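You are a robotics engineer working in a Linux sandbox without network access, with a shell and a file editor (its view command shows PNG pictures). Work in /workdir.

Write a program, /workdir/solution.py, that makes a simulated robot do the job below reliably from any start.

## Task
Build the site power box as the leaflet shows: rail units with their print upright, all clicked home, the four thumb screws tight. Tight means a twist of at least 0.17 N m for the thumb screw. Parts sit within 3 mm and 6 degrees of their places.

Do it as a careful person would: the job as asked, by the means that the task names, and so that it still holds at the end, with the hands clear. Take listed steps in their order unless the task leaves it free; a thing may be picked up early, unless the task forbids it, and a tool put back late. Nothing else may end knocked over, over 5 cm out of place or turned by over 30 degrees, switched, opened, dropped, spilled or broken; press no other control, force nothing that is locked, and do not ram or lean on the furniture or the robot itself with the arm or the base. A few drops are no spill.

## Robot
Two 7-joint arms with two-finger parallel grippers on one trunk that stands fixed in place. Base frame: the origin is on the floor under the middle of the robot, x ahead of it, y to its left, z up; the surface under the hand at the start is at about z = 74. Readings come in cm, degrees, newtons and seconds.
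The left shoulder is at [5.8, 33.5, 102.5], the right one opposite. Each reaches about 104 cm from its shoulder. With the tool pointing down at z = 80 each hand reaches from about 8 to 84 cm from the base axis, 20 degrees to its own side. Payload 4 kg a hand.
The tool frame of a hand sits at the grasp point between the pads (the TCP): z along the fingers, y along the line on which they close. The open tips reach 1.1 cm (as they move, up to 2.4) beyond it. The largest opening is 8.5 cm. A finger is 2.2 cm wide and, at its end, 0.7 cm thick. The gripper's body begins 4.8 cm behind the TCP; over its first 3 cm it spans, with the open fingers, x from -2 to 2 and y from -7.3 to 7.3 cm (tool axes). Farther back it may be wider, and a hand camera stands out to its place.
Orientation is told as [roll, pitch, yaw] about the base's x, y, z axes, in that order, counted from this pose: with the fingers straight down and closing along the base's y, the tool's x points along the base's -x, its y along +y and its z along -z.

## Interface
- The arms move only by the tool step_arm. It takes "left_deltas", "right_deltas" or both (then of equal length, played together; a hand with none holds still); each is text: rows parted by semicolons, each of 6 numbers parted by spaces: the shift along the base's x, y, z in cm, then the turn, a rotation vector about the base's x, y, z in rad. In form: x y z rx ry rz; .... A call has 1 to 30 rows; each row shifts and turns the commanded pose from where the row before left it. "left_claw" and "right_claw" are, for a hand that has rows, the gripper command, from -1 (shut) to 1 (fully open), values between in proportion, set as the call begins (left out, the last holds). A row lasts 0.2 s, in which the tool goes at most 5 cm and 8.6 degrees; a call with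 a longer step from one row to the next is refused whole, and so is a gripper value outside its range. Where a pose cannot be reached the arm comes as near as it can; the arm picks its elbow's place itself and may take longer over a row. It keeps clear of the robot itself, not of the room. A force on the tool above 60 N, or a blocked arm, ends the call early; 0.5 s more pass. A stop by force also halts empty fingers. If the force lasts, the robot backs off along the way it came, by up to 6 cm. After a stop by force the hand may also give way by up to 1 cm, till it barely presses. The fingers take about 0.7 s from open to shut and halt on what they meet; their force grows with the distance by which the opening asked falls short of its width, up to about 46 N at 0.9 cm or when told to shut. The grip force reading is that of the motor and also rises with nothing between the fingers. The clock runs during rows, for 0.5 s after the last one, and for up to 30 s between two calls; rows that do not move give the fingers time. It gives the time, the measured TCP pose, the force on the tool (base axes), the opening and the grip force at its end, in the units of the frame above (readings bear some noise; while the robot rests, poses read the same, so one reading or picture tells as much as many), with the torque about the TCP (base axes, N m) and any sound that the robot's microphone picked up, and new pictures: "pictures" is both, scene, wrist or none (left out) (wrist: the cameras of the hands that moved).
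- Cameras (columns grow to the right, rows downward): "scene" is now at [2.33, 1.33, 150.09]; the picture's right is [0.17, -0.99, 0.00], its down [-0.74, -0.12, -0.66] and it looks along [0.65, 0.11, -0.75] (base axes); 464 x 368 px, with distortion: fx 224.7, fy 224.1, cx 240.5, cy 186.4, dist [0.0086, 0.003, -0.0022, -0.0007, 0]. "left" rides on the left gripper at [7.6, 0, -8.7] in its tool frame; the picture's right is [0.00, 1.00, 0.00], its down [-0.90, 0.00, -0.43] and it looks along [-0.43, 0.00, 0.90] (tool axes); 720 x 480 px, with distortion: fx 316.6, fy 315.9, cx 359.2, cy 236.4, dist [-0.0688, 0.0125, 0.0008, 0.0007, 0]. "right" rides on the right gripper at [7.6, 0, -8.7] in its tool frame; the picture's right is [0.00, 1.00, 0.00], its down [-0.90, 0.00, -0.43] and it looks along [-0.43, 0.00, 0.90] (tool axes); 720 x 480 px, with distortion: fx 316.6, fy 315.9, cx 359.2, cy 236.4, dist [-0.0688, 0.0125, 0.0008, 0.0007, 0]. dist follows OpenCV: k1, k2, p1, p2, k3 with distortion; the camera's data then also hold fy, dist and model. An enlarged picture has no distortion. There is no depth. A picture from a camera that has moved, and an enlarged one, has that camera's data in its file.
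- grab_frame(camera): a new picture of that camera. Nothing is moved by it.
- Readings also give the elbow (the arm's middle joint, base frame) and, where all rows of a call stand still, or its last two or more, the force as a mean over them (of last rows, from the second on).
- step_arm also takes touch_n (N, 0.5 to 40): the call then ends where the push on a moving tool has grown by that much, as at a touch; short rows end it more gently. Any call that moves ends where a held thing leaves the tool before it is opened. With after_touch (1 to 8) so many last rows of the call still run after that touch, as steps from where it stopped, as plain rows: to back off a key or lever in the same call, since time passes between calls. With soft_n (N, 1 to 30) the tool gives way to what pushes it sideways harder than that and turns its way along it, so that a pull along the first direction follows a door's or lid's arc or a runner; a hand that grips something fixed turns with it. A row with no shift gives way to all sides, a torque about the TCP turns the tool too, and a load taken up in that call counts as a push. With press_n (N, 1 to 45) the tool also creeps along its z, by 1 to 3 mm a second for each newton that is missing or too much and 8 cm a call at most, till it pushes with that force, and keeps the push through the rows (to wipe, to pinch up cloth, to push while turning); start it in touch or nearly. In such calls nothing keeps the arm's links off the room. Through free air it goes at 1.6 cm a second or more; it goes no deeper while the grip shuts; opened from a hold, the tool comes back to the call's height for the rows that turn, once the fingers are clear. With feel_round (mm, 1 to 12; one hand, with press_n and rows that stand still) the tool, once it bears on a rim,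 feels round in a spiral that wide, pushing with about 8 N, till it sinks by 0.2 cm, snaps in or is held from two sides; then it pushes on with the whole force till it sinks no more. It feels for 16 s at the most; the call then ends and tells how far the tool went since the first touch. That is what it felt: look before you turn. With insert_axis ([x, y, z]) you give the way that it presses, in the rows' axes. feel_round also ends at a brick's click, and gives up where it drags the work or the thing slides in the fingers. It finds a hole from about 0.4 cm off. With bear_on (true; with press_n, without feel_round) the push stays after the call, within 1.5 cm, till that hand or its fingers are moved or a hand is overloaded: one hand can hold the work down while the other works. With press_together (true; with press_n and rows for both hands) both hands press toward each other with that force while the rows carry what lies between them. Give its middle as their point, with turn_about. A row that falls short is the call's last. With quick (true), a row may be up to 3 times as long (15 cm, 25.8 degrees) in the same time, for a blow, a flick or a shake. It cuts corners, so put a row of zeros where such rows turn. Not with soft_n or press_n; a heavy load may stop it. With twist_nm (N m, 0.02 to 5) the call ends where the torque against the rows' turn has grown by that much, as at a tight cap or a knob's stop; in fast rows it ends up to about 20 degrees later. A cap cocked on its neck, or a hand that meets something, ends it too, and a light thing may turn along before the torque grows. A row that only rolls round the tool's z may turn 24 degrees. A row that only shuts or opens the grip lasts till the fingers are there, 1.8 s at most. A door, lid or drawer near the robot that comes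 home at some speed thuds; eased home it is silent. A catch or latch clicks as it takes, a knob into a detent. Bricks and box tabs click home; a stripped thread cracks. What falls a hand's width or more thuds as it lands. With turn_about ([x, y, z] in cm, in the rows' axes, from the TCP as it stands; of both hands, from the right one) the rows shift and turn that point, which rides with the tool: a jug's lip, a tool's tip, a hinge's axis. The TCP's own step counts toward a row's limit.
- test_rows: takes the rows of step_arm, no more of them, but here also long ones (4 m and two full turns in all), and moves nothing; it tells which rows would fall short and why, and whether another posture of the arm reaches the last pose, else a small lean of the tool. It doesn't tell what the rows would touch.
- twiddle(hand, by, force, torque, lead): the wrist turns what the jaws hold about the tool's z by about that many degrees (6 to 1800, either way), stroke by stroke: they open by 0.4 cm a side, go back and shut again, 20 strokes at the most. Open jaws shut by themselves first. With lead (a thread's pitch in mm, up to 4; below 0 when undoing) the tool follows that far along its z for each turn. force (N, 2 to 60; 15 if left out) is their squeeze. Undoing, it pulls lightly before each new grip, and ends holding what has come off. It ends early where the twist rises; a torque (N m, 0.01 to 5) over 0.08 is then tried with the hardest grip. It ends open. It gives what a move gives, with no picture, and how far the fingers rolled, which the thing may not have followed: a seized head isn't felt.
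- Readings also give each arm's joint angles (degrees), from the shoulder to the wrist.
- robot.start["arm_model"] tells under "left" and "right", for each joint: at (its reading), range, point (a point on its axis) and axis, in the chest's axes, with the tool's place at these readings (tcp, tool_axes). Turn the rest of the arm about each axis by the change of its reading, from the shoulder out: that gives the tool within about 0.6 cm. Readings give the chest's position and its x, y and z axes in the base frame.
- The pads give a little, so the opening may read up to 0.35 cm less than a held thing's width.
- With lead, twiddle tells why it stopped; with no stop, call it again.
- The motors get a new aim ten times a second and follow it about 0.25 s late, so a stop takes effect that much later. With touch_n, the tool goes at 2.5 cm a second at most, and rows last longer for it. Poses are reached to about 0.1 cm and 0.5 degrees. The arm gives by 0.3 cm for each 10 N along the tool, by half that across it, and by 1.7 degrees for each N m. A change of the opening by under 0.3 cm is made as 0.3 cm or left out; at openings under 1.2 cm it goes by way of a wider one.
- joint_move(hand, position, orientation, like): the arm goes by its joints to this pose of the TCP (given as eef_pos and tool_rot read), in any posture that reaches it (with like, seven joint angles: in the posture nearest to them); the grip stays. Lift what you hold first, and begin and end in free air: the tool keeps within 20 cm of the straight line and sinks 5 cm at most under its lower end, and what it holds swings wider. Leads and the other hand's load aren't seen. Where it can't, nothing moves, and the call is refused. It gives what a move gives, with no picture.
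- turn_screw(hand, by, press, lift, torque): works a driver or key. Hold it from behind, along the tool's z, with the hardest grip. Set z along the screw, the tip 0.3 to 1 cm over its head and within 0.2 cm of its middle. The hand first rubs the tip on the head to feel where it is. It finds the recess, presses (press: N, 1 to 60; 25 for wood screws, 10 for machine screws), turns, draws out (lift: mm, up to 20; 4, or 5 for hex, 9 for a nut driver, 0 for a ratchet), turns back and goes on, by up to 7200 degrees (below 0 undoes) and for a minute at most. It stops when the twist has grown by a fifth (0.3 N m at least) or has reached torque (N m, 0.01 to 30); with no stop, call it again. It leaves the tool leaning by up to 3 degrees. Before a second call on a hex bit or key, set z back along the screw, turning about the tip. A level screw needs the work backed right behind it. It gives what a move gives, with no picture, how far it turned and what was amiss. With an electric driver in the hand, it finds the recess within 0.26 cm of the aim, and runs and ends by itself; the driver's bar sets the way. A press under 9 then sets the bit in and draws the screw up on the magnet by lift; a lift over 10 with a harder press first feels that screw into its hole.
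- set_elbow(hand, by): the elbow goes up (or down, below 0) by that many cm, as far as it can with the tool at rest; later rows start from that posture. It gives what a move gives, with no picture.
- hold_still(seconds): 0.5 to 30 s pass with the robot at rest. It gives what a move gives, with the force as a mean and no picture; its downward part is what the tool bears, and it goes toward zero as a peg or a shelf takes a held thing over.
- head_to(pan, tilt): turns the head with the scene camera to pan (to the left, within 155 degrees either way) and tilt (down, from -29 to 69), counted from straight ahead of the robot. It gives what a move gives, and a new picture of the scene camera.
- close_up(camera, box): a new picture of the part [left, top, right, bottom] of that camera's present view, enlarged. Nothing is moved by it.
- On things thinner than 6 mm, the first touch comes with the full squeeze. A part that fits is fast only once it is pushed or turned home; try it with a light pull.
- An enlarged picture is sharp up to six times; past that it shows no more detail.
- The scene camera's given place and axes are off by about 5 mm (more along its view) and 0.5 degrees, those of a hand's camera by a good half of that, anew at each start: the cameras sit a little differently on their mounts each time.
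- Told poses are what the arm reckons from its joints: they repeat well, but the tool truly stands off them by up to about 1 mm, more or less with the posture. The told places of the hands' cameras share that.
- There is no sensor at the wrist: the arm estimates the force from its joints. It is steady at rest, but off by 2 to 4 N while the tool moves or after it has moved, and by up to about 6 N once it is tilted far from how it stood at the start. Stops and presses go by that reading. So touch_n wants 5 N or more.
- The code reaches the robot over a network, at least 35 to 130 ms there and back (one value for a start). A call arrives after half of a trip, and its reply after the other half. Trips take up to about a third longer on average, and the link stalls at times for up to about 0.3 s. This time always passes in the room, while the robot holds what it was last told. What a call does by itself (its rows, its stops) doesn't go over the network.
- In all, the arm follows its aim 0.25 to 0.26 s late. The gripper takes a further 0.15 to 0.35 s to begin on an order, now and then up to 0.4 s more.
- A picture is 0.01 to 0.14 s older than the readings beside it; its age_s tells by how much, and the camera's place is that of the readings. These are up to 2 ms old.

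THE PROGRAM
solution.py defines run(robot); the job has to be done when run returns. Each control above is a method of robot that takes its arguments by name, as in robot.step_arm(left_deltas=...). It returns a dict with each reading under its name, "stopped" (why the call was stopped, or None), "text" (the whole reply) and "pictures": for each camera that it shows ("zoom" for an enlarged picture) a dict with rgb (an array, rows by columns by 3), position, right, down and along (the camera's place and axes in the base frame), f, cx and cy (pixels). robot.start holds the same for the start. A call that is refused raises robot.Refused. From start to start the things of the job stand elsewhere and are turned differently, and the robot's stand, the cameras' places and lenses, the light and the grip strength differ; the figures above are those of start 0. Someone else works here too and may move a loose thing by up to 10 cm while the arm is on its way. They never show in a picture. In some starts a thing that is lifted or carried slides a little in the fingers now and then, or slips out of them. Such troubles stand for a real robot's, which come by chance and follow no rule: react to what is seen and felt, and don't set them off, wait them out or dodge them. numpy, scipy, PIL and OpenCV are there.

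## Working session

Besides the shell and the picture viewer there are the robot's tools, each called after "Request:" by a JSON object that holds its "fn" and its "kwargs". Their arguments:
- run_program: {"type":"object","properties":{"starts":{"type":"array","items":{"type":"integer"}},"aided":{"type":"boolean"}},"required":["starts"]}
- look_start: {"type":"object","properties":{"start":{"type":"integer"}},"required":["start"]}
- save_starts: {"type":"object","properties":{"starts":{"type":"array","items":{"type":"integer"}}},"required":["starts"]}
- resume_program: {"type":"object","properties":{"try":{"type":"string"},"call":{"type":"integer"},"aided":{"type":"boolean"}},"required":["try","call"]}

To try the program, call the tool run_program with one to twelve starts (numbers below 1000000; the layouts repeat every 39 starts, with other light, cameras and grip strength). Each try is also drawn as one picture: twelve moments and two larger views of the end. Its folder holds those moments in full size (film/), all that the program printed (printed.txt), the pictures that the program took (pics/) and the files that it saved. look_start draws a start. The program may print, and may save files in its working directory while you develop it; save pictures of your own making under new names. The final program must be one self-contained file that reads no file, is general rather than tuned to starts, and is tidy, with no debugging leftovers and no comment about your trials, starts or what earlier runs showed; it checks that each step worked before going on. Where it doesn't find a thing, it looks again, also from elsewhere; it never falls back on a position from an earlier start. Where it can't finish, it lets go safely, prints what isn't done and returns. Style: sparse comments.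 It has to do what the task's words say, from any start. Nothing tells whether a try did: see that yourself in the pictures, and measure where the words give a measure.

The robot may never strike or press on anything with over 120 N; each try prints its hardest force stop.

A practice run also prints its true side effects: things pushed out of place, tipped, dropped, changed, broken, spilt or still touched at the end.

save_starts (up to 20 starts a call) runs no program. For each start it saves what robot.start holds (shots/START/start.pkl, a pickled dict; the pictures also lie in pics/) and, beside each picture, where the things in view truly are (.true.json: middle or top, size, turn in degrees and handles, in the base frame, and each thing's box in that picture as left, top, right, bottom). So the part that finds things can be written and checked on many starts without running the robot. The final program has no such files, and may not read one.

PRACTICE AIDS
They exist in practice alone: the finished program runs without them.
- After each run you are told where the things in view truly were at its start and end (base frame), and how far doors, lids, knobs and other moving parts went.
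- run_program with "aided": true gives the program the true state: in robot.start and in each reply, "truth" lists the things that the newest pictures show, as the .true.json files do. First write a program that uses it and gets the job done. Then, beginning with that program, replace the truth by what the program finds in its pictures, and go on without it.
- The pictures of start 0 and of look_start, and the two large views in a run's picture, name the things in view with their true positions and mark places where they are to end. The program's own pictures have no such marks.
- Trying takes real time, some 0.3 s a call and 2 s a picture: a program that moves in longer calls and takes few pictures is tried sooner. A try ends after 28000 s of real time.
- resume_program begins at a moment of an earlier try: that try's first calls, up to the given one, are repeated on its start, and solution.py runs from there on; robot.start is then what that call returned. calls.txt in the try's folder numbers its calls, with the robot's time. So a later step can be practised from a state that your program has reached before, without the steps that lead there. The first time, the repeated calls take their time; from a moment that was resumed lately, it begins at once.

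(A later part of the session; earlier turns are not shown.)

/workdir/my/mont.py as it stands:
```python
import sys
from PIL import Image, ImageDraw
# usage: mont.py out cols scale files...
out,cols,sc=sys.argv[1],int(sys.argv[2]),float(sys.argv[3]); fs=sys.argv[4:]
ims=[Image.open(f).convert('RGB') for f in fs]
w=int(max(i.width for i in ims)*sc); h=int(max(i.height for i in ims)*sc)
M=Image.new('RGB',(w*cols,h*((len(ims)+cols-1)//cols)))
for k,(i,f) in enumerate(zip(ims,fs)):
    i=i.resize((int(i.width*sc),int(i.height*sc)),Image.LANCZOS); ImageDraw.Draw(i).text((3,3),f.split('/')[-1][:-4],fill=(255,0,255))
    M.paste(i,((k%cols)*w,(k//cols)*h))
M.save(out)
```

```bash
cd /workdir && cat src/60_job.py
```

```text
# ---------------------------------------------------------------- the job

AHEAD, AT_HAND = (150, 10, 570, 290), (70, 10, 650, 397)
WIDE_VIEWS = [(-19, 16), (-19, 45), (7, 45), (7, 16)]
CLOSE_VIEWS = [(-22, 11), (-22, 32), (-22, 53), (0, 53), (0, 32), (0, 11), (20, 11), (20, 32), (20, 53)]
ROUND_VIEWS = [(40, range(90, 271, 30), (0, 25, 45)), (33, (100, 115, 130), (45,)), (33, (230, 245, 260), (45,))]
CLICKING = RAIL_UNITS + OUTLETS + [WINDOW]
TIGHT = 0.22


class Job:
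    def __init__(self, robot):
        readings = dict(robot.start)
        self.arms = [Arm(robot, name, readings) for name in HANDS]
        self.scene = Scene(table_middle(robot.start["pictures"]["scene"]))
        self.active = self.arms[0]

    def park(self, arm):
        arm.travel(pose((36, 48 * arm.kinematics.side, 105), turn("z", 180) @ DOWN), self.scene.relief(), opening=WIDEST)

    def use(self, arm):
        if self.active is not arm:
            self.park(self.active)
        self.active = arm

    # ------------------------------------------------------------ looking

    def overlook(self, point, far, arms=None, yaws=range(90, 271, 30), leans=(0, 25, 45)):
        """A picture of a point from far cm away, or None if there is no way there."""
        choices = []
        for arm in arms or self.arms:
            turns = pose(rotation=(turn("z", yaws)[:, None] @ turn("y", leans) @ DOWN).reshape(-1, 3, 3))
            cameras = turns @ arm.mount
            tools = pose(point - far * cameras[:, :3, :3] @ unit(np.array([0, -0.27, 1])) - cameras[:, :3, 3]) @ turns
            costs = arm.kinematics.strain(tools) + angle(arm.aim, tools) / 90 + 3 * (arm is not self.active)
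            choices.append((costs.min(), arm, tools[costs.argmin()]))
        cost, arm, tool = min(choices, key=lambda choice: choice[0])
        if np.isfinite(cost):
            with suppress(Failed):
                self.use(arm)
                arm.travel(tool, self.scene.relief(), opening=WIDEST)
                return arm.picture(AHEAD)

    def sweep(self, arm, views, far):
        """Pictures of the arm's half of the table, one by one."""
        for x, y in views:
            place = np.r_[self.scene.table + (x, y * arm.kinematics.side), TABLE_Z]
            picture = self.overlook(place, far, [arm], [180], [25]) or self.overlook(place, far - 3, [arm])
            if picture:
                yield picture

    def survey(self):
        scene, pictures = self.scene, []
        for arm in self.arms:
            arm.line(raised(arm.aim, max(0, 105 - arm.aim[2, 3])), opening=WIDEST)
        for arm in self.arms[::-1]:
            own = list(self.sweep(arm, WIDE_VIEWS, 48))
            own += filter(None, [self.overlook(np.r_[scene.table - (9, 0), TABLE_Z], 36, [arm], [yaw]) for yaw in (115, 245)])
            arm.camera.balance(own)
            pictures += own
        scene.align(pictures)
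        scene.search(pictures, LARGE, single=True)
        calibrate(pictures, scene.known, [])
        scene.find_leaflet(pictures)
        scene.search(pictures)
        calibrate(pictures, [t for t in scene.known if t.kind not in (LEAFLET, WINDOW, SCREW, BUSBAR)], [])
        if scene.lost:
            self.recover([place for picture in pictures for place in scene.strangers(picture)])

    def rescan(self, place, wanted=()):
        """Looks at a place from above and, if one of the wanted things is missing or may have fallen, from two sides."""
        scene, pictures, focus, unsure = self.scene, [], place, wanted
        for far, yaws, leans in ROUND_VIEWS:
            if unsure and len(pictures) == 1:
                focus = scene.trace(unsure[0], pictures, place) if unsure[0].pose is None else unsure[0].centre
            if (unsure or not pictures) and (picture := self.overlook(np.r_[focus[:2], TABLE_Z + 2], far, None, yaws, leans)):
                pictures.append(picture)
                scene.recheck(pictures)
                scene.search(pictures, levels=[SURE])
                unsure = [thing for thing in wanted if thing.kind.holds and (thing.pose is None or thing.former is None)]
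        if pictures:
            for thing in unsure:
                scene.hunt(thing, pictures, focus)
            scene.confirm(pictures[0], place)
            scene.search(pictures, levels=[CONVINCING] * 2)

    def recover(self, suspects=()):
        """Looks for lost things: where they were and at unexplained places, then all over the table and in the case."""
        scene, tried = self.scene, []
        for _ in range(3):
            for thing in scene.lost:
                if thing.pose is None and thing.last is not None:
                    place, thing.last = thing.last, None
                    self.rescan(place, [thing])
        for place in suspects:
            if scene.lost and all(np.linalg.norm(place - other) > 8 for other in tried):
                tried.append(place)
                self.rescan(place)
        for arm in sorted(self.arms, key=lambda arm: arm is not self.active):
            views = self.sweep(arm, CLOSE_VIEWS, 36)
            while scene.lost and (picture := next(views, None)):
                scene.recheck([picture])
                scene.search([picture])
                tried += scene.strangers(picture)
        for place in [t.centre for t in scene.known if t is scene.case] + tried[:6]:
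            if scene.lost:
                self.rescan(place, scene.lost)
        for thing in scene.lost:
            thing.last = None

    def find(self, kind):
        """The loose things of a kind; those astray come before the others."""
        scene = self.scene
        if any(t.last is not None for t in scene.lost) or not {kind, CASE} <= {t.kind for t in scene.known}:
            self.recover()
        for wanted in (CASE, kind):
            if not any(t.kind is wanted for t in scene.known):
                raise Failed(f"the {wanted.name} is not to be seen")
        things = [t for t in scene.known if t.kind is kind]
        return [t for t in things if t.astray] or things

    def look(self, arm, focus, slides=SLIDES[:1]):
        """Checks the surroundings of a point from where the hand is; returns the places near it that are unexplained."""
        scene, picture = self.scene, arm.picture(AT_HAND, shadow=1.0)
        carried = self.check_hold(arm, picture, slides) if arm.held else []
        scene.confirm(picture, focus, carried)
        return [place for place in scene.strangers(picture, carried) if np.linalg.norm((place - focus)[:2]) < 10]

    def check_hold(self, arm, picture, slides):
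        """Measures how the thing lies in the fingers."""
        thing, others, pads = arm.held, self.scene.parts(), backed(arm.tool, 1 - fingertip(arm.gap))
        if arm.emptied:
            raise Failed(f"the {thing.kind.name} slipped")
        thing.pose = arm.tool @ arm.hold
        if refit(thing, [picture], others, IN_HAND, SLID, pads, slides) < BELIED * thing.kind.plainness:
            refit(thing, [picture], others, IN_HAND, SLID, pads, SLIDES)
        thing.merit = judge(thing, [picture], others)  #D
        thing.oriented = thing.oriented or upright(thing.pose) and orient(thing, [picture], others)
        arm.hold = inv(arm.tool) @ thing.pose
        return thing.parts

    def approach(self, kind, seat):
        """Plans a move and checks it from close by until it holds."""
        scene, move, seen, examined = self.scene, None, None, False
        for attempt in range(7):
            things = self.find(kind)
            move = next_move(scene, self.arms, [move.thing] if move and move.thing in things else things, seat, move)
            arm, thing, view, before = move.arm, move.thing, move.viewpoint, move.thing.pose
            if seen is thing and arm is self.active and (attempt > 3 or distance(arm.aim, view) < 8 and angle(arm.aim, view) < 35):
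                return move
            with move.shunned_on_failure():
                self.use(arm)
                arm.travel(view, self.scene.relief(), glide(view, move.tool), WIDEST)
            odd = self.look(arm, thing.centre)
            seen = thing if all(t.last is None for t in scene.lost) else None
            if seen and not examined and (odd or move.anchor is not None and not thing.oriented):
                self.rescan(odd[0] if odd else thing.centre)
                seen, examined = None, True
            elif seen and attempt > 1 and distance(before, thing.pose) < 0.3 and angle(before, thing.pose) < 4:
                return move
        raise Failed(f"the {kind.name} could not be made out")

    # ------------------------------------------------------------ handling

    def take(self, move):
        arm, thing, grasp, tool = move.arm, move.thing, move.grasp, move.tool
        along_pads = unit(Z - tool[2, 1] * tool[:3, 1])
        way = [pose(2.5 * along_pads) @ tool] * bool(along_pads[2] < 0.98) + [tool]
        arm.travel(way[0], self.scene.relief(), way, grasp.opening)
        if not all(arm.lower(at, 12, 0.3) for at in way):
            raise Failed(f"the fingers met something at the {thing.kind.name}")
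        arm.grip(0.0)
        if thing.kind is SCREW and SCREW_HEAD < arm.gap < grasp.width:
            grasp = grasp._replace(width=round(arm.gap, 1))
        if not -0.45 < arm.gap - grasp.width < 0.25:
            arm.grip(grasp.opening)
            arm.line(raised(way[0], 2))
            self.scene.lose(thing, gone=True)
            raise Failed(f"the fingers did not close on the {thing.kind.name}")
        arm.held, arm.hold, arm.grasp, arm.clicked = thing, inv(grasp.tool), grasp, False
        self.scene.things.remove(thing)

    def hand_over(self, giver):
        """Passes a busbar that is held edgeways to the other hand, which can stand it up."""
        taker = next(arm for arm in self.arms if arm is not giver)
        place, grasp = meeting(self.scene, giver, taker)
        self.hover(Move(0, giver.held, giver, giver.grasp, place))
        tool = giver.tool @ giver.hold @ grasp.tool
        try:
            taker.travel(backed(tool, 6), self.scene.relief(), [tool], grasp.opening)
            if taker.lower(tool, 12, 0.3):
                taker.grip(0.0)
            if abs(taker.gap - grasp.width) > 0.3:
                taker.grip(grasp.opening)
                taker.line(backed(tool, 6))
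                raise Failed("the busbar could not be handed over")
        except Failed:
            self.park(taker)
            raise
        taker.held, taker.hold, taker.grasp = giver.held, inv(grasp.tool), grasp
        giver.held, self.active = None, taker
        giver.grip(giver.grasp.opening)
        giver.line(backed(giver.aim, 8))
        self.park(giver)

    def drag(self, move):
        arm, thing, tool = move.arm, move.thing, move.tool
        shift = move.goal @ inv(thing.pose)
        arm.travel(tool, self.scene.relief(), [shift @ tool], 0.0)
        arm.lower(raised(tool, -0.6), 7, 0)
        if abs(arm.tool[2, 3] - tool[2, 3]) < 0.4:
            pressing = raised(arm.aim, -0.25)
            arm.run([pressing] + glide(pressing, shift @ pressing, 0.6))
            thing.pose = move.goal
        arm.line(raised(arm.aim, 2.5), 0.6)
        thing.handled += 1
        thing.toppled += thing.upended
        self.scene.lose(thing, gone=thing.upended)

    def release(self, arm):
        thing = arm.held
        thing.pose = arm.tool @ arm.hold
        arm.grip(arm.grasp.opening)
        arm.held = None
        arm.line(raised(arm.aim, 2.5), 1.25)
        return thing

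    def leave(self, thing, astray=False):
        """Enters a thing that the hand has let go of among those that lie about."""
        self.scene.things.append(thing)
        thing.astray, thing.trust, thing.handled = astray, 1, thing.handled + 1
        if astray or thing.kind.at_rest(thing.pose):
            thing.put(thing.pose)
        else:
            self.scene.lose(thing, gone=True)

    def hover(self, move, slides=SLIDES[:1]):
        """Lifts the held thing, brings it straight over its place and returns the tool's pose at that place."""
        arm, scene = move.arm, self.scene
        arm.free(glide(arm.aim, raised(arm.aim, 1.5), 0.75))
        for _ in range(3):
            arm.travel(move.goal @ inv(arm.hold), scene.relief())
            self.look(arm, move.goal[:3, 3], slides)
            if move.anchor is not None and move.anchor.pose is None:
                raise Failed("the case has moved")
            tool = move.goal @ inv(arm.hold)
            above = raised(tool, arm.aim[2, 3] - tool[2, 3])
            if distance(above, arm.aim) < 1 and angle(above, arm.aim) < 6:
                break
        planned = move.goal @ arm.grasp.tool
        slid = distance(tool, planned) > 0.5 or angle(tool, planned) > 5
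        if slid and not has_room(tool[None], arm.grasp.width, arm.grasp.opening, scene.relief(), 0.4)[0]:
            raise Failed(f"the {move.thing.kind.name} has slid in the fingers")
        arm.free(glide(arm.aim, above))
        return tool

    def set_down(self, move):
        arm = move.arm
        tool = self.hover(move)
        arm.lower(raised(tool, -0.15), 10, 0.8)
        if arm.emptied:
            raise Failed(f"the {move.thing.kind.name} slipped")
        if distance(arm.tool, tool) > 1.25:
            self.scene.block(move.goal)
            raise Failed(f"the {move.thing.kind.name} could not be set down")
        self.leave(self.release(arm))

    def gauge(self, arm, tool):
        """Touches the cover beside the hole with the screw's tip; returns the tool's pose at the hole, corrected by what was felt."""
        case, relief = self.scene.case.pose, self.scene.relief()
        inward = -np.sign(apply(inv(case), (tool @ arm.hold)[:3, 3]))
        spots = pose(np.array([(1.1, 0, 0), (0.8, 0.8, 0), (0, 1.1, 0)]) * inward @ case[:3, :3].T) @ raised(tool, SCREW_SINK)
        spot = spots[np.argmin(relief.lacking(spots, np.vstack(hand_points(SCREW_HEAD, SCREW_HEAD)[:2]), 1))]
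        arm.free(glide(arm.aim, raised(spot, arm.aim[2, 3] - spot[2, 3])))
        arm.lower(raised(spot, 0.9), 10, 0.3)
        arm.lower(raised(spot, -1.0), 10, 0, 0.15)
        error = arm.tool[2, 3] - spot[2, 3]
        log("  gauge %.2f" % error)  #D
        if arm.emptied or abs(error) > 0.85:
            raise Failed("the thumb screw has slid in the fingers")
        return raised(tool, error)

    def feel_in(self, arm, tool, radius):
        """Lowers the held thing at its place, then at spots around that, until it sinks in."""
        kind = arm.held.kind
        allowed, depth, step, stretch = 0.7 if kind in RAIL_UNITS + OUTLETS else 0.32, 1.5, 2.0, 1
        if kind is SCREW:
            tool, allowed, depth, step, stretch = self.gauge(arm, tool), 0.18, 0.7, 0.15, 2
        across = unit(tool[:3, 1] * (1, 1, 0))
        ring = turn("z", [0, 180, 60, 240, 120, 300])[:, :2, 0] @ [stretch * np.cross(across, Z), across]
        for aside in [0 * X, *(radius * ring)]:
            spot = pose(aside) @ tool
            if aside.any() or kind is SCREW:
                arm.free([raised(arm.aim, 0.6), raised(spot, arm.aim[2, 3] + 0.6 - spot[2, 3])])
            sunk = arm.lower(raised(spot, -depth), 10, depth + allowed, step)
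            log("  proud %.2f" % (arm.tool[2, 3] - tool[2, 3]))  #D
            if arm.emptied:
                raise Failed(f"the {kind.name} slipped")
            if sunk:
                return arm.tool[2, 3] - tool[2, 3] > -0.6 * depth
        return False

    def press_home(self, arm):
        """Presses the held part down; one that should click and does not is pressed harder and tried with a light pull."""
        kind = arm.held.kind
        if kind not in (SCREW, COVER):
            arm.line(raised(arm.aim, -5), 1.0, touch_n=40)
        if kind not in CLICKING or arm.clicked:
            return True
        rest = arm.aim
        arm.run(glide(rest, raised(rest, -1.5), 0.3) + [raised(rest, -1.5), rest])
        if arm.clicked or arm.line(raised(rest, 1), 0.25, touch_n=7)["stopped"]:
            arm.line(rest)
            return True
        return False

    def seat(self, move):
        arm, thing, kind = move.arm, move.thing, move.thing.kind
        twins = move.goal @ kind.same
        home = kind in CLICKING and np.any((distance(twins, thing.pose) < 0.5) & (angle(twins, thing.pose) < 5)) and self.press_home(arm)
        for radius, slides, along in ((0.15, SLIDES[:1], 0), (0.3, SLIDES, 0.3), (0.2, SLIDES, -0.3)):
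            # The window's ends do not show in the hand, so it is also tried further along.
            trial = move._replace(place=move.place @ pose(along * X * (kind is WINDOW)))
            home = home or self.feel_in(arm, self.hover(trial, slides), radius) and self.press_home(arm)
        if not home:
            raise Failed(f"the {kind.name} does not go into its place")
        self.release(arm)

    def run_down(self, arm, stroke):
        """Turns a screw with the full grip: first past the length of its thread, then until two slow twists in a row meet the torque."""
        step, met = angle(stroke[0], stroke[1]), 0
        for turned in np.arange(0, 2 * SCREW_TURN, step * (len(stroke) - 1)):
            arm.grip(0.0)
            if abs(arm.gap - SCREW_HEAD) > 0.4:
                raise Failed("the fingers did not close on the thumb screw")
            slow = round(22 / step) if turned > SCREW_TURN + 90 else 0
            met = met + 1 if slow and "torque" in (arm.line(stroke[slow], 1.7, twist_nm=TIGHT)["stopped"] or "") else 0
            if met == 2:
                return
            arm.free(glide(arm.aim, stroke[slow]) * met + stroke[slow + 1:])
            arm.grip(SCREW_HEAD + 1)
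            arm.free(stroke[-2::-1])
        raise Failed("a thumb screw does not tighten")

    def tighten(self, screw, seat):
        scene = self.scene
        arm, stroke = best_stroke(scene, sorted(self.arms, key=lambda arm: arm is not self.active), screw, seat)
        log("NOTE stroke", arm.name, len(stroke), tilt(stroke[0]).round())  #D
        self.use(arm)
        arm.travel(arm.within_reach(standoff(scene.case.pose @ stroke[0])), scene.relief(), scene.case.pose @ stroke, WIDEST)
        self.look(arm, screw.centre)
        if not self.standing([screw], seat):
            raise Failed("a thumb screw does not stand in its hole")
        stroke = list(scene.case.pose @ stroke)
        arm.travel(stroke[0], scene.relief(), stroke, SCREW_HEAD + 1)
        try:
            if not arm.lower(stroke[0], 12, 0.3):
                raise Failed("the fingers met something at the thumb screw")
            self.run_down(arm, stroke)
        finally:
            arm.grip(SCREW_HEAD + 1)
            arm.line(raised(arm.aim, 3))
        scene.things.remove(screw)

    def standing(self, screws, seat):
        """The screw that stands in a seat, if any."""
        case = self.scene.case.pose
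        return next((s for s in screws if case is not None and s.pose is not None and upright(s.pose) and distance(s.pose, case @ seat) < 0.9), None)

    def let_go(self):
        """Frees the hand: sets down what it holds, also if that has turned in the fingers, or notes where it fell."""
        arm, scene = self.active, self.scene
        for attempt in range(4):
            if arm.emptied:
                thing, arm.held = arm.held, None
                if arm.gap > 0.4:
                    arm.lower(raised(arm.aim, TABLE_Z - arm.aim[2, 3]), 10, 0)
                    arm.grip(min(arm.gap + 1, WIDEST))
                thing.pose = pose(np.clip(arm.trail[:3, 3] - arm.tool[:3, 3], -4, 4)) @ arm.tool @ arm.hold
                scene.things.append(thing)
                scene.lose(thing, gone=True)
                thing.shunned = []
                arm.line(arm.within_reach(raised(arm.aim, 7)))
            with suppress(Exception):
                if arm.held and attempt < 3:
                    self.set_down(Planner(scene, self.arms, arm.held, None).stow(arm))
                elif arm.held:
                    arm.lower(raised(arm.aim, TABLE_Z - arm.aim[2, 3]), 10, 0)
                    self.leave(self.release(arm))

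    def advance(self, kind, seat):
        """One move toward fitting a part; tells whether it is fitted."""
        things = self.find(kind)
        if kind is SCREW and (screw := self.standing(things, seat)):
            self.tighten(screw, seat)
            return True
        move = self.approach(kind, raised(seat, SCREW_TRAVEL * (kind is SCREW)))
        if not move.grasp.width:
            self.drag(move)
            return False
        with move.shunned_on_failure():
            self.take(move)
            if move.place is None:
                if kind is BUSBAR and move.grasp.width > 2:
                    self.hand_over(move.arm)
                self.let_go()
            elif move.anchor is None:
                self.set_down(move)
            else:
                self.seat(move)
        if move.anchor is not None and kind is SCREW:
            move.thing.pose = move.goal
            self.leave(move.thing, astray=True)
        return move.anchor is not None and kind is not SCREW

    def fit_part(self, kind, seat):
        """Works on a part until it is fitted; after every second mishap it takes a fresh look at the part and the case."""
        scene, troubles = self.scene, []
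        for _ in range(18):
            try:
                if self.advance(kind, seat):
                    return scene.case.seated.append((kind, seat))
            except Exception as failure:
                log("FAILED", failure, "" if isinstance(failure, Failed) else traceback.format_exc())  #D
                troubles.append(str(failure))
                self.let_go()
                if troubles.count(troubles[-1]) > 4:
                    break
                if len(troubles) % 2 == 0 and not scene.lost:
                    for place in [t.centre for t in scene.known if t.kind in (kind, CASE)]:
                        self.rescan(place)
        raise Failed(troubles[-1] if troubles else f"the {kind.name} could not be brought to its place")

    def undone(self):
        return [f"{kind.name} not {'tight' if kind is SCREW else 'fitted'}" for kind, _ in STEPS[len(self.scene.case.seated):]]


def run(robot):
    job = Job(robot)
    try:
        job.survey()
        for kind, place in STEPS:
            job.fit_part(kind, pose(place))
    except Exception as failure:
        print(f"Stopped: {failure}.")
    for arm in job.arms:
        with suppress(Failed):
            job.park(arm)
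    print("Not done: " + ", ".join(job.undone()) if job.undone() else "The power box is built.")
```

```bash
cd /workdir && python my/mont.py my/m.png 3 0.7 runs/040_start452/pics/{339,343,350}_zoom.png runs/040_start453/pics/{072,077,082}_zoom.png; cat src/15_parts.py
```

```text
# ---------------------------------------------------------------- the parts

BOTH = (-1, 1)
FLOOR, RIM = 0.6, 5.4
RIBS = -11.7 + np.r_[0, 4, 8 + 2.2 * np.arange(8)]
RAIL_Y, POCKET_Y, BUSBAR_Y = 4.2, -5.4, -0.7
POCKETS = (-7.6, 0, 7.6)
SCREW_HEAD, SCREW_SINK, SCREW_TRAVEL, SCREW_TURN = 2.2, 0.8, 0.6, 2160
BOSSES = [(13.3 * a, 8.0 * b) for a, b in ((-1, -1), (1, 1), (1, -1), (-1, 1))]


def case_solids():
    wall = (FLOOR, RIM)
    solids = [block("black", 14.5, (8.83 * k, 9.2 * k), wall) for k in BOTH]
    solids += [block("black", (-14.5, -14.13), (1.4 * k, 9.2 * k), wall) for k in BOTH]
    solids += [block("black", (14.13, 14.5), 9.2, wall), block("black", (-14.5, -14.13), 1.4, (FLOOR, 2.0))]
    solids += [block("floor", 14.5, 9.2, (0, FLOOR)), block("steel", 11.7, (RAIL_Y - 1.72, RAIL_Y + 1.72), (FLOOR, 1.1))]
    solids += [drum("black", [(FLOOR, 0.8), (RIM, 0.8)], x, y, 16) for x, y in BOSSES]
    solids += [block("black", (x - 0.15, x + 0.15), (RAIL_Y - 2.4, RAIL_Y + 2.4), (FLOOR, 1.65), top=0.08) for x in RIBS]
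    for x, k in itertools.product(POCKETS, BOTH):
        solids += [block("black", (x + 2.05 * k, x + 2.35 * k), (POCKET_Y - 2.05, POCKET_Y + 2.05), (FLOOR, 1.58), top=0.08),
                   block("black", (x - 2.35, x + 2.35), (POCKET_Y + 1.75 * k, POCKET_Y + 2.05 * k), (FLOOR, 1.58), top=0.08)]
    for k in BOTH:
        solids.append(block("black", (7.62 * k, 7.88 * k), (BUSBAR_Y - 0.8, BUSBAR_Y + 0.8), (FLOOR, 1.97)))
        solids += [block("black", (6.4 * k, 7.7 * k), (BUSBAR_Y + 0.55 * j, BUSBAR_Y + 0.8 * j), (FLOOR, 1.97)) for j in BOTH]
    return solids


def cover_solids():
    through = (0.49, 0.91)
    solids = [slab("yellow", 14.5, 9.2, [(0.5, 0.7), (0.9, 0.7)]), block(None, 11.65, (RAIL_Y - 2.37, RAIL_Y + 2.37), through)]
    solids += [drum(None, [(z, 2.31) for z in through], x, POCKET_Y) for x in POCKETS]
    solids += [disc("black", 0.37, 0.9, x, y) for x, y in BOSSES]
    solids.append(block("black", 4.9, (-1.77, -0.43), (3.1, 4.3), top=0.12, bottom=0.12))
    for k in BOTH:
        solids += [block("black", (4.0 * k, 4.9 * k), (-1.7, -0.5), (0.9, 3.3)), block("black", 10, (8.5 * k, 8.78 * k), (0, 0.5)),
                   block("yellow", (12.26 * k, 12.56 * k), (RAIL_Y - 1.5, RAIL_Y + 1.5), (0.9, 1.4))]
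        solids += [block("yellow", (7.5 * k, 10 * k), (RAIL_Y + 2.77 * j, RAIL_Y + 3.07 * j), (0.9, 1.4)) for j in BOTH]
    return solids


def unit_solids(colour, half, lever=None, dot=None):
    solids = [block(colour, half, 4, (0.55, 4.4)), block(colour, half, 2.25, (4.4, 6), top=0.15)]
    solids += [block(colour, half, (1.8 * k, 4 * k), (0, 0.55), bottom=0.17) for k in BOTH]
    if lever:
        return solids + [block(lever, half - 0.3, (-1.17, -0.32), (6, 6.8), top=0.1)]
    return solids + [drum(dot, [(6, 0.38), (6.08, 0.33)], y=-0.8, sides=12)]


def outlet_solids(colour):
    return [drum(colour, [(4.6, 2.18), (7.55, 2.18), (7.8, 1.98)], sides=32),
            slab(colour, 2.7, 2.7, [(4.05, 0.17), (4.13, 0.25), (4.52, 0.25), (4.6, 0.17)]),
            block("slate", 2, 1.7, (0, 4.05), bottom=0.2), disc("black", 0.36, 7.8, y=-0.86),
            *[disc("black", 0.26, 7.8, 0.77 * k, 0.47) for k in BOTH]]


def gland_solids():
    solids = [block("white", 0.25, 1.34, (0, 3.4))]
    for k in BOTH:
        outward = pose((0, 0, 1.7), turn("y", 90 * k))
        solids += [block("white", (0.25 * k, 0.6 * k), 1.9, (0, 3.4)), moved(disc("black", 0.6, 1.7), outward),
                   moved(drum("white", [(0.6, 1.3), (1.4, 1.3), (1.7, 1.0)], sides=6), outward)]
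    return solids


def busbar_solids():
    return [block("copper", 7.2, 0.4, (1.8, 2.7)), block("black", 7.5, 0.5, (0, 1.8))]


def screw_solids():
    return [drum("steel", [(2.4, 0.95), (2.55, 1.1), (3.65, 1.1), (3.8, 0.95)]),
            drum("steel", [(1.4, 0.66), (2.4, 0.66)], sides=16), drum("steel", [(0, 0.25), (1.4, 0.25)], sides=12)]


def leaflet_solids():
    sheet = np.array([(x, y, z) for x in span(21) for y, z in ((0, 0), (14, 26.6), (14.3, 26.6), (0.3, 0))])
    return [("paper", sheet), block("floor", 21, (0.3, 19), (0, 0.2))]


def strip_solids():
    return [block("wood", 8.45, 1.4, (0, 1.6))]


class Hold(NamedTuple):
    """Two opposite faces, across the y axis of a frame in the part, and the leans about y from which to take them."""
    width: float
    x: float
    z: tuple
    frame: np.ndarray = np.eye(4)
    leans: tuple = (0, 45)
    cost: float = 0.0


class Kind:
    """A sort of thing: its shape, how it may lie, the turns that leave its outline alike or all of it the same, and its holds."""

    def __init__(self, name, solids, lying=(), alike=(0,), same=(0,), holds=(), spare=(), colour=None, plainness=1.0):
        self.name, self.solids, self.lying, self.holds, self.spare, self.plainness = name, solids, lying, holds, spare, plainness
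        self.alike, self.same, self.unmarked = yawed(alike), yawed(same), len(alike) <= len(same)
        self.colour = MATERIALS.index(colour or solids[0][0])
        self.marks = [MATERIALS.index(solids[-1][0])]

    @cached_property
    def shape(self):
        return Shape(self.solids)

    @cached_property
    def rests(self):
        """Poses on the table, upright first, with the middle over the origin."""
        return np.array([self.lowered(pose(rotation=turn(*way))) for way in [("x", 0), *self.lying]])

    @property
    def usual_rests(self):
        """A screw does not stand on its tip, and seldom lies tipped down onto it."""
        return self.rests[1:3] if self is SCREW else self.rests

    @property
    def all_rests(self):
        return (self.usual_rests[:, None] @ self.alike).reshape(-1, 4, 4)

    @cached_property
    def stances(self):
        """Every pose in which it can stand on the table without toppling."""
        found = []
        for normal in np.unique(ConvexHull(self.shape.corners).equations[:, :3].round(4), axis=0):
            at = self.lowered(pose(rotation=aligning(unit(normal), -Z)))
            corners = np.float32(apply(at, self.shape.corners))
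            if cv2.pointPolygonTest(cv2.convexHull(corners[corners[:, 2] < TABLE_Z + 0.01, :2]), (0, 0), True) > 0.45:
                found.append(at)
        return found

    def lowered(self, at):
        """A pose turned alike, with the middle over the origin and the lowest corner on the table."""
        x, y, _ = at[:3, :3] @ self.shape.centre
        return pose((-x, -y, TABLE_Z - (self.shape.corners @ at[2, :3]).min()), at[:3, :3])

    def at_rest(self, at):
        return angle(self.settled(at), at) < 7 and abs(apply(self.settled(at), self.shape.centre) - apply(at, self.shape.centre))[2] < 0.45

    def settled(self, at):
        """The nearest pose in which it rests on the table."""
        rests = (self.rests[:, None] @ self.alike[:2]).reshape(-1, 4, 4)
        rest = rests[np.argmax(rests[:, 2, :3] @ at[2, :3])]
        relative = at[:3, :3] @ rest[:3, :3].T
        degrees = np.degrees(np.arctan2(relative[1, 0] - relative[0, 1], relative[0, 0] + relative[1, 1]))
        return pose(apply(at, self.shape.centre) * (1, 1, 0), turn("z", degrees)) @ rest


def rail_unit(name, colour, half, **mark):
    ends = [pose((0, 0, 2.2), turn("x", 90 * k)) for k in BOTH]
    holds = [Hold(4.5, half, (4.4, 5.85), leans=(0, 90)), Hold(8.0, half, (1.5, 4.4), leans=(30, 135), cost=3.5),
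             *[Hold(4.4, half, (2.35, 3.85), end, (45, 135), 1.0) for end in ends]]
    spare = [*[Hold(4.4, half, (2.35, 3.85), end, (0, 30), 1.0) for end in ends], *[Hold(2 * half, 2, (1.5, 4), end @ yawed(90)) for end in ends],
             Hold(2 * half, 2.25, (3.5, 6), yawed(90), cost=1.0), Hold(2 * half, 4, (-3, -0.55), pose(rotation=DOWN) @ yawed(90))]
    return Kind(name, unit_solids(colour, half, **mark), [("y", 90)], (0, 180), holds=holds, spare=spare)


def outlet(name, colour):
    holds, spare = [Hold(4.36, 0.4, (4.6, 7.55), yawed(d), (0, 30 if d % 90 else 90)) for d in range(0, 180, 30)], []
    for width, half, frame in ((3.4, 2, yawed(0)), (4, 1.7, yawed(90))):
        holds.append(Hold(width, half, (1.2, 4.0), frame, (75, 135), 0.5))
        spare += [Hold(width, half, (-2.5, 0), frame @ pose(rotation=DOWN), (0, 30)), Hold(5.4, 2.4, (4.05, 4.6), frame, (45, 135), 2.0)]
    return Kind(name, outlet_solids(colour), [("y", 80), ("x", 76)], (0, 180, 90, 270), holds=holds, spare=spare)


def lengthwise(askew):
    """A hold on the two ends of a screw that lies too near a wall for the fingers to pass beside it."""
    frame = pose((0, 0, 1.9), turn("y", -90)) @ yawed(90 + askew) @ pose((askew / 60, -0.13 * bool(askew), 0))
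    return Hold(4.0 if askew else 3.8, 0.3, (-0.5, -0.25), frame, cost=abs(askew) / 10)


CASE = Kind("case", case_solids(), colour="floor")
LEAFLET = Kind("leaflet", leaflet_solids(), plainness=0.6)
STRIP = Kind("screw holder", strip_solids(), alike=(0, 180), same=(0, 180))
GLAND = Kind("cable gland", gland_solids(), alike=(0, 180), same=(0, 180),
             holds=[Hold(3.4, 0.8, (0.9, 2.5), yawed(90))],
             spare=[Hold(3.4, 0.8, (0.9, 2.5), yawed(90), (60, 135)), Hold(3.8, 0.6, (0.2, 3.2), leans=(0, 135), cost=1.0),
                    *[Hold(2.25, 0.6, (0.7, 1.5), pose((0, 0, 1.7), turn("y", 90 * k)) @ yawed(d), (0, 30), 2.0) for k in BOTH for d in (0, 60, 120)]])
BUSBAR = Kind("busbar", busbar_solids(), [("x", 90)], (0, 180), (0, 180),
              [Hold(1.0, 7, (0.2, 1.8)), Hold(0.8, 7, (1.8, 2.7), cost=1.0)],
              [Hold(2.75, 7, (-0.4, 0.4), pose((0, 0, 1.35), turn("x", 90 * k)), (0, 0), 2.0) for k in BOTH], plainness=0.75)
MAIN = rail_unit("main switch", "red", 1.8, lever="black")
TRIP = rail_unit("earth leakage trip", "grey", 1.8, lever="blue")
SURGE = rail_unit("surge arrester", "orange", 0.9, dot="green")
LAMP = rail_unit("supply lamp", "black", 0.9, dot="red")
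BREAKER = rail_unit("circuit breaker", "white", 0.9, lever="black")
NEUTRAL = rail_unit("neutral block", "blue", 0.9, dot="brass")
EARTH = rail_unit("earth block", "green", 0.9, dot="brass")
RAIL_UNITS = [MAIN, TRIP, SURGE, LAMP, BREAKER, BREAKER, BREAKER, NEUTRAL, EARTH]
YELLOW_OUTLET, BLUE_OUTLET = outlet("yellow outlet", "yellow"), outlet("blue outlet", "blue")
OUTLETS = [YELLOW_OUTLET, BLUE_OUTLET, BLUE_OUTLET]
COVER = Kind("cover", cover_solids(), holds=[Hold(1.34, 3.5, (3.2, 4.2), pose((0, -1.1, 0)))])
SCREW = Kind("thumb screw", screw_solids(), [("y", 90), ("y", 180), ("y", 72)], same=range(0, 360, 30), plainness=0.8,
             holds=[Hold(SCREW_HEAD, 0.35, (2.5, 3.7), yawed(d), (0, 30 if d else 135)) for d in range(0, 180, 30)],
             spare=[lengthwise(d) for d in (0, 8, -8, 16, -16, 28, -28)])
WINDOW = Kind("window", [block("glass", 12.2, 2.7, (0, 2.4))], alike=(0, 180), same=(0, 180), holds=[Hold(5.4, 11, (0.2, 2.4))],
              plainness=0.8)

# The leaflet's order, with each part's place in the case.
STEPS = [(GLAND, (-14.315, 0, 2.0)), (BUSBAR, (0, BUSBAR_Y, FLOOR)),
         *[(kind, (x, RAIL_Y, FLOOR)) for kind, x in zip(RAIL_UNITS, (RIBS[1:] + RIBS[:-1]) / 2)],
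         *[(kind, (x, POCKET_Y, FLOOR)) for kind, x in zip(OUTLETS, POCKETS)],
         (COVER, (0, 0, RIM - 0.5)), *[(SCREW, (x, y, RIM - 1.0)) for x, y in BOSSES], (WINDOW, (0, RAIL_Y, RIM + 0.4))]


class Thing:
    """One thing. It is astray when it does not simply rest on the table, and lost when it has no pose."""

    def __init__(self, kind, at=None):
        self.kind, self.pose, self.seated, self.oriented = kind, at, [], kind.unmarked
        self.former = self.last = None
        self.astray, self.trust, self.handled, self.toppled, self.shunned = False, 1, 0, 0, []

    def put(self, at):
        self.pose = min(at @ self.kind.same, key=lambda twin: twin[2, 0]) if self.astray else self.kind.settled(at)

    def copy(self, at):
        twin = copy.copy(self)
        twin.pose = at
        return twin

    @property
    def parts(self):
        return [(self.kind.shape, self.pose)] + [(kind.shape, self.pose @ seat) for kind, seat in self.seated]

    @property
    def centre(self):
        return apply(self.pose, self.kind.shape.centre)

    @property
    def upended(self):
        """Whether it is a screw that stands on its head on the table."""
        return self.kind is SCREW and not self.astray and bool(self.pose[2, 2] < -0.9)

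    def overlaps(self, other):
        """Whether a good part of the smaller thing lies over or under the larger one."""
        small, large = sorted((self, other), key=lambda thing: thing.kind.shape.radius)
        outline = cv2.convexHull(np.float32(apply(large.pose, large.kind.shape.corners)[:, :2]))
        points = apply(small.pose, small.kind.shape.surface(250)[0][:80])[:, :2]
        return np.mean([cv2.pointPolygonTest(outline, point.tolist(), True) > 0.1 for point in points]) > 0.22


def fingertip(gap):
    """How far the tips reach beyond the tool's origin."""
    return np.sqrt(5.75 ** 2 - (gap / 2 - 0.57) ** 2) - 3.3


def hand_boxes(shut, opening):
    """The room that the gripper takes between two gaps, in its tool frame: fingertips, links and body."""
    tip, root, inner, outer = fingertip(shut), fingertip(opening), shut / 2, opening / 2
    tips = [box for k in BOTH for box in ((1.1, (k * inner, k * (outer + 0.7)), (root - 3.75, tip)),
                                          (0.75, (k * outer, k * (outer + 1.3)), (root - 3.9, tip - 0.65)))]
    links = [(1.6, (k * (inner + 0.2), k * (outer + 3.3)), (root - 6, tip - 3.8)) for k in BOTH] + [(2, 6.1 + 0.16 * opening, (-9.5, -4.8))]
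    body = [(3.8, 3.8, (-20, -10)), ((-5.4, -3), 1.6, (-12, -8.2)), ((3.5, 9.8), 1.6, (-12, -8.2)),
            ((3.5, 8), 4.7, (-17, -14)), (4.8, 4.8, (-36, -20))]
    return tips, links, body


def box_points(boxes, step):
    """Points over the faces of boxes."""
    found = []
    for box in boxes:
        points = grid(*[spaced(*span(side), step) for side in box])
        found.append(points[((points == points.min(0)) | (points == points.max(0))).any(1)])
    return np.vstack(found)


@lru_cache(64)
def finger_shape(gap):
    tips, links, _ = hand_boxes(gap, gap)
    return Shape([block("black", *[np.add(span(side), (-0.1, 0.1)) for side in box]) for box in tips + links])
```

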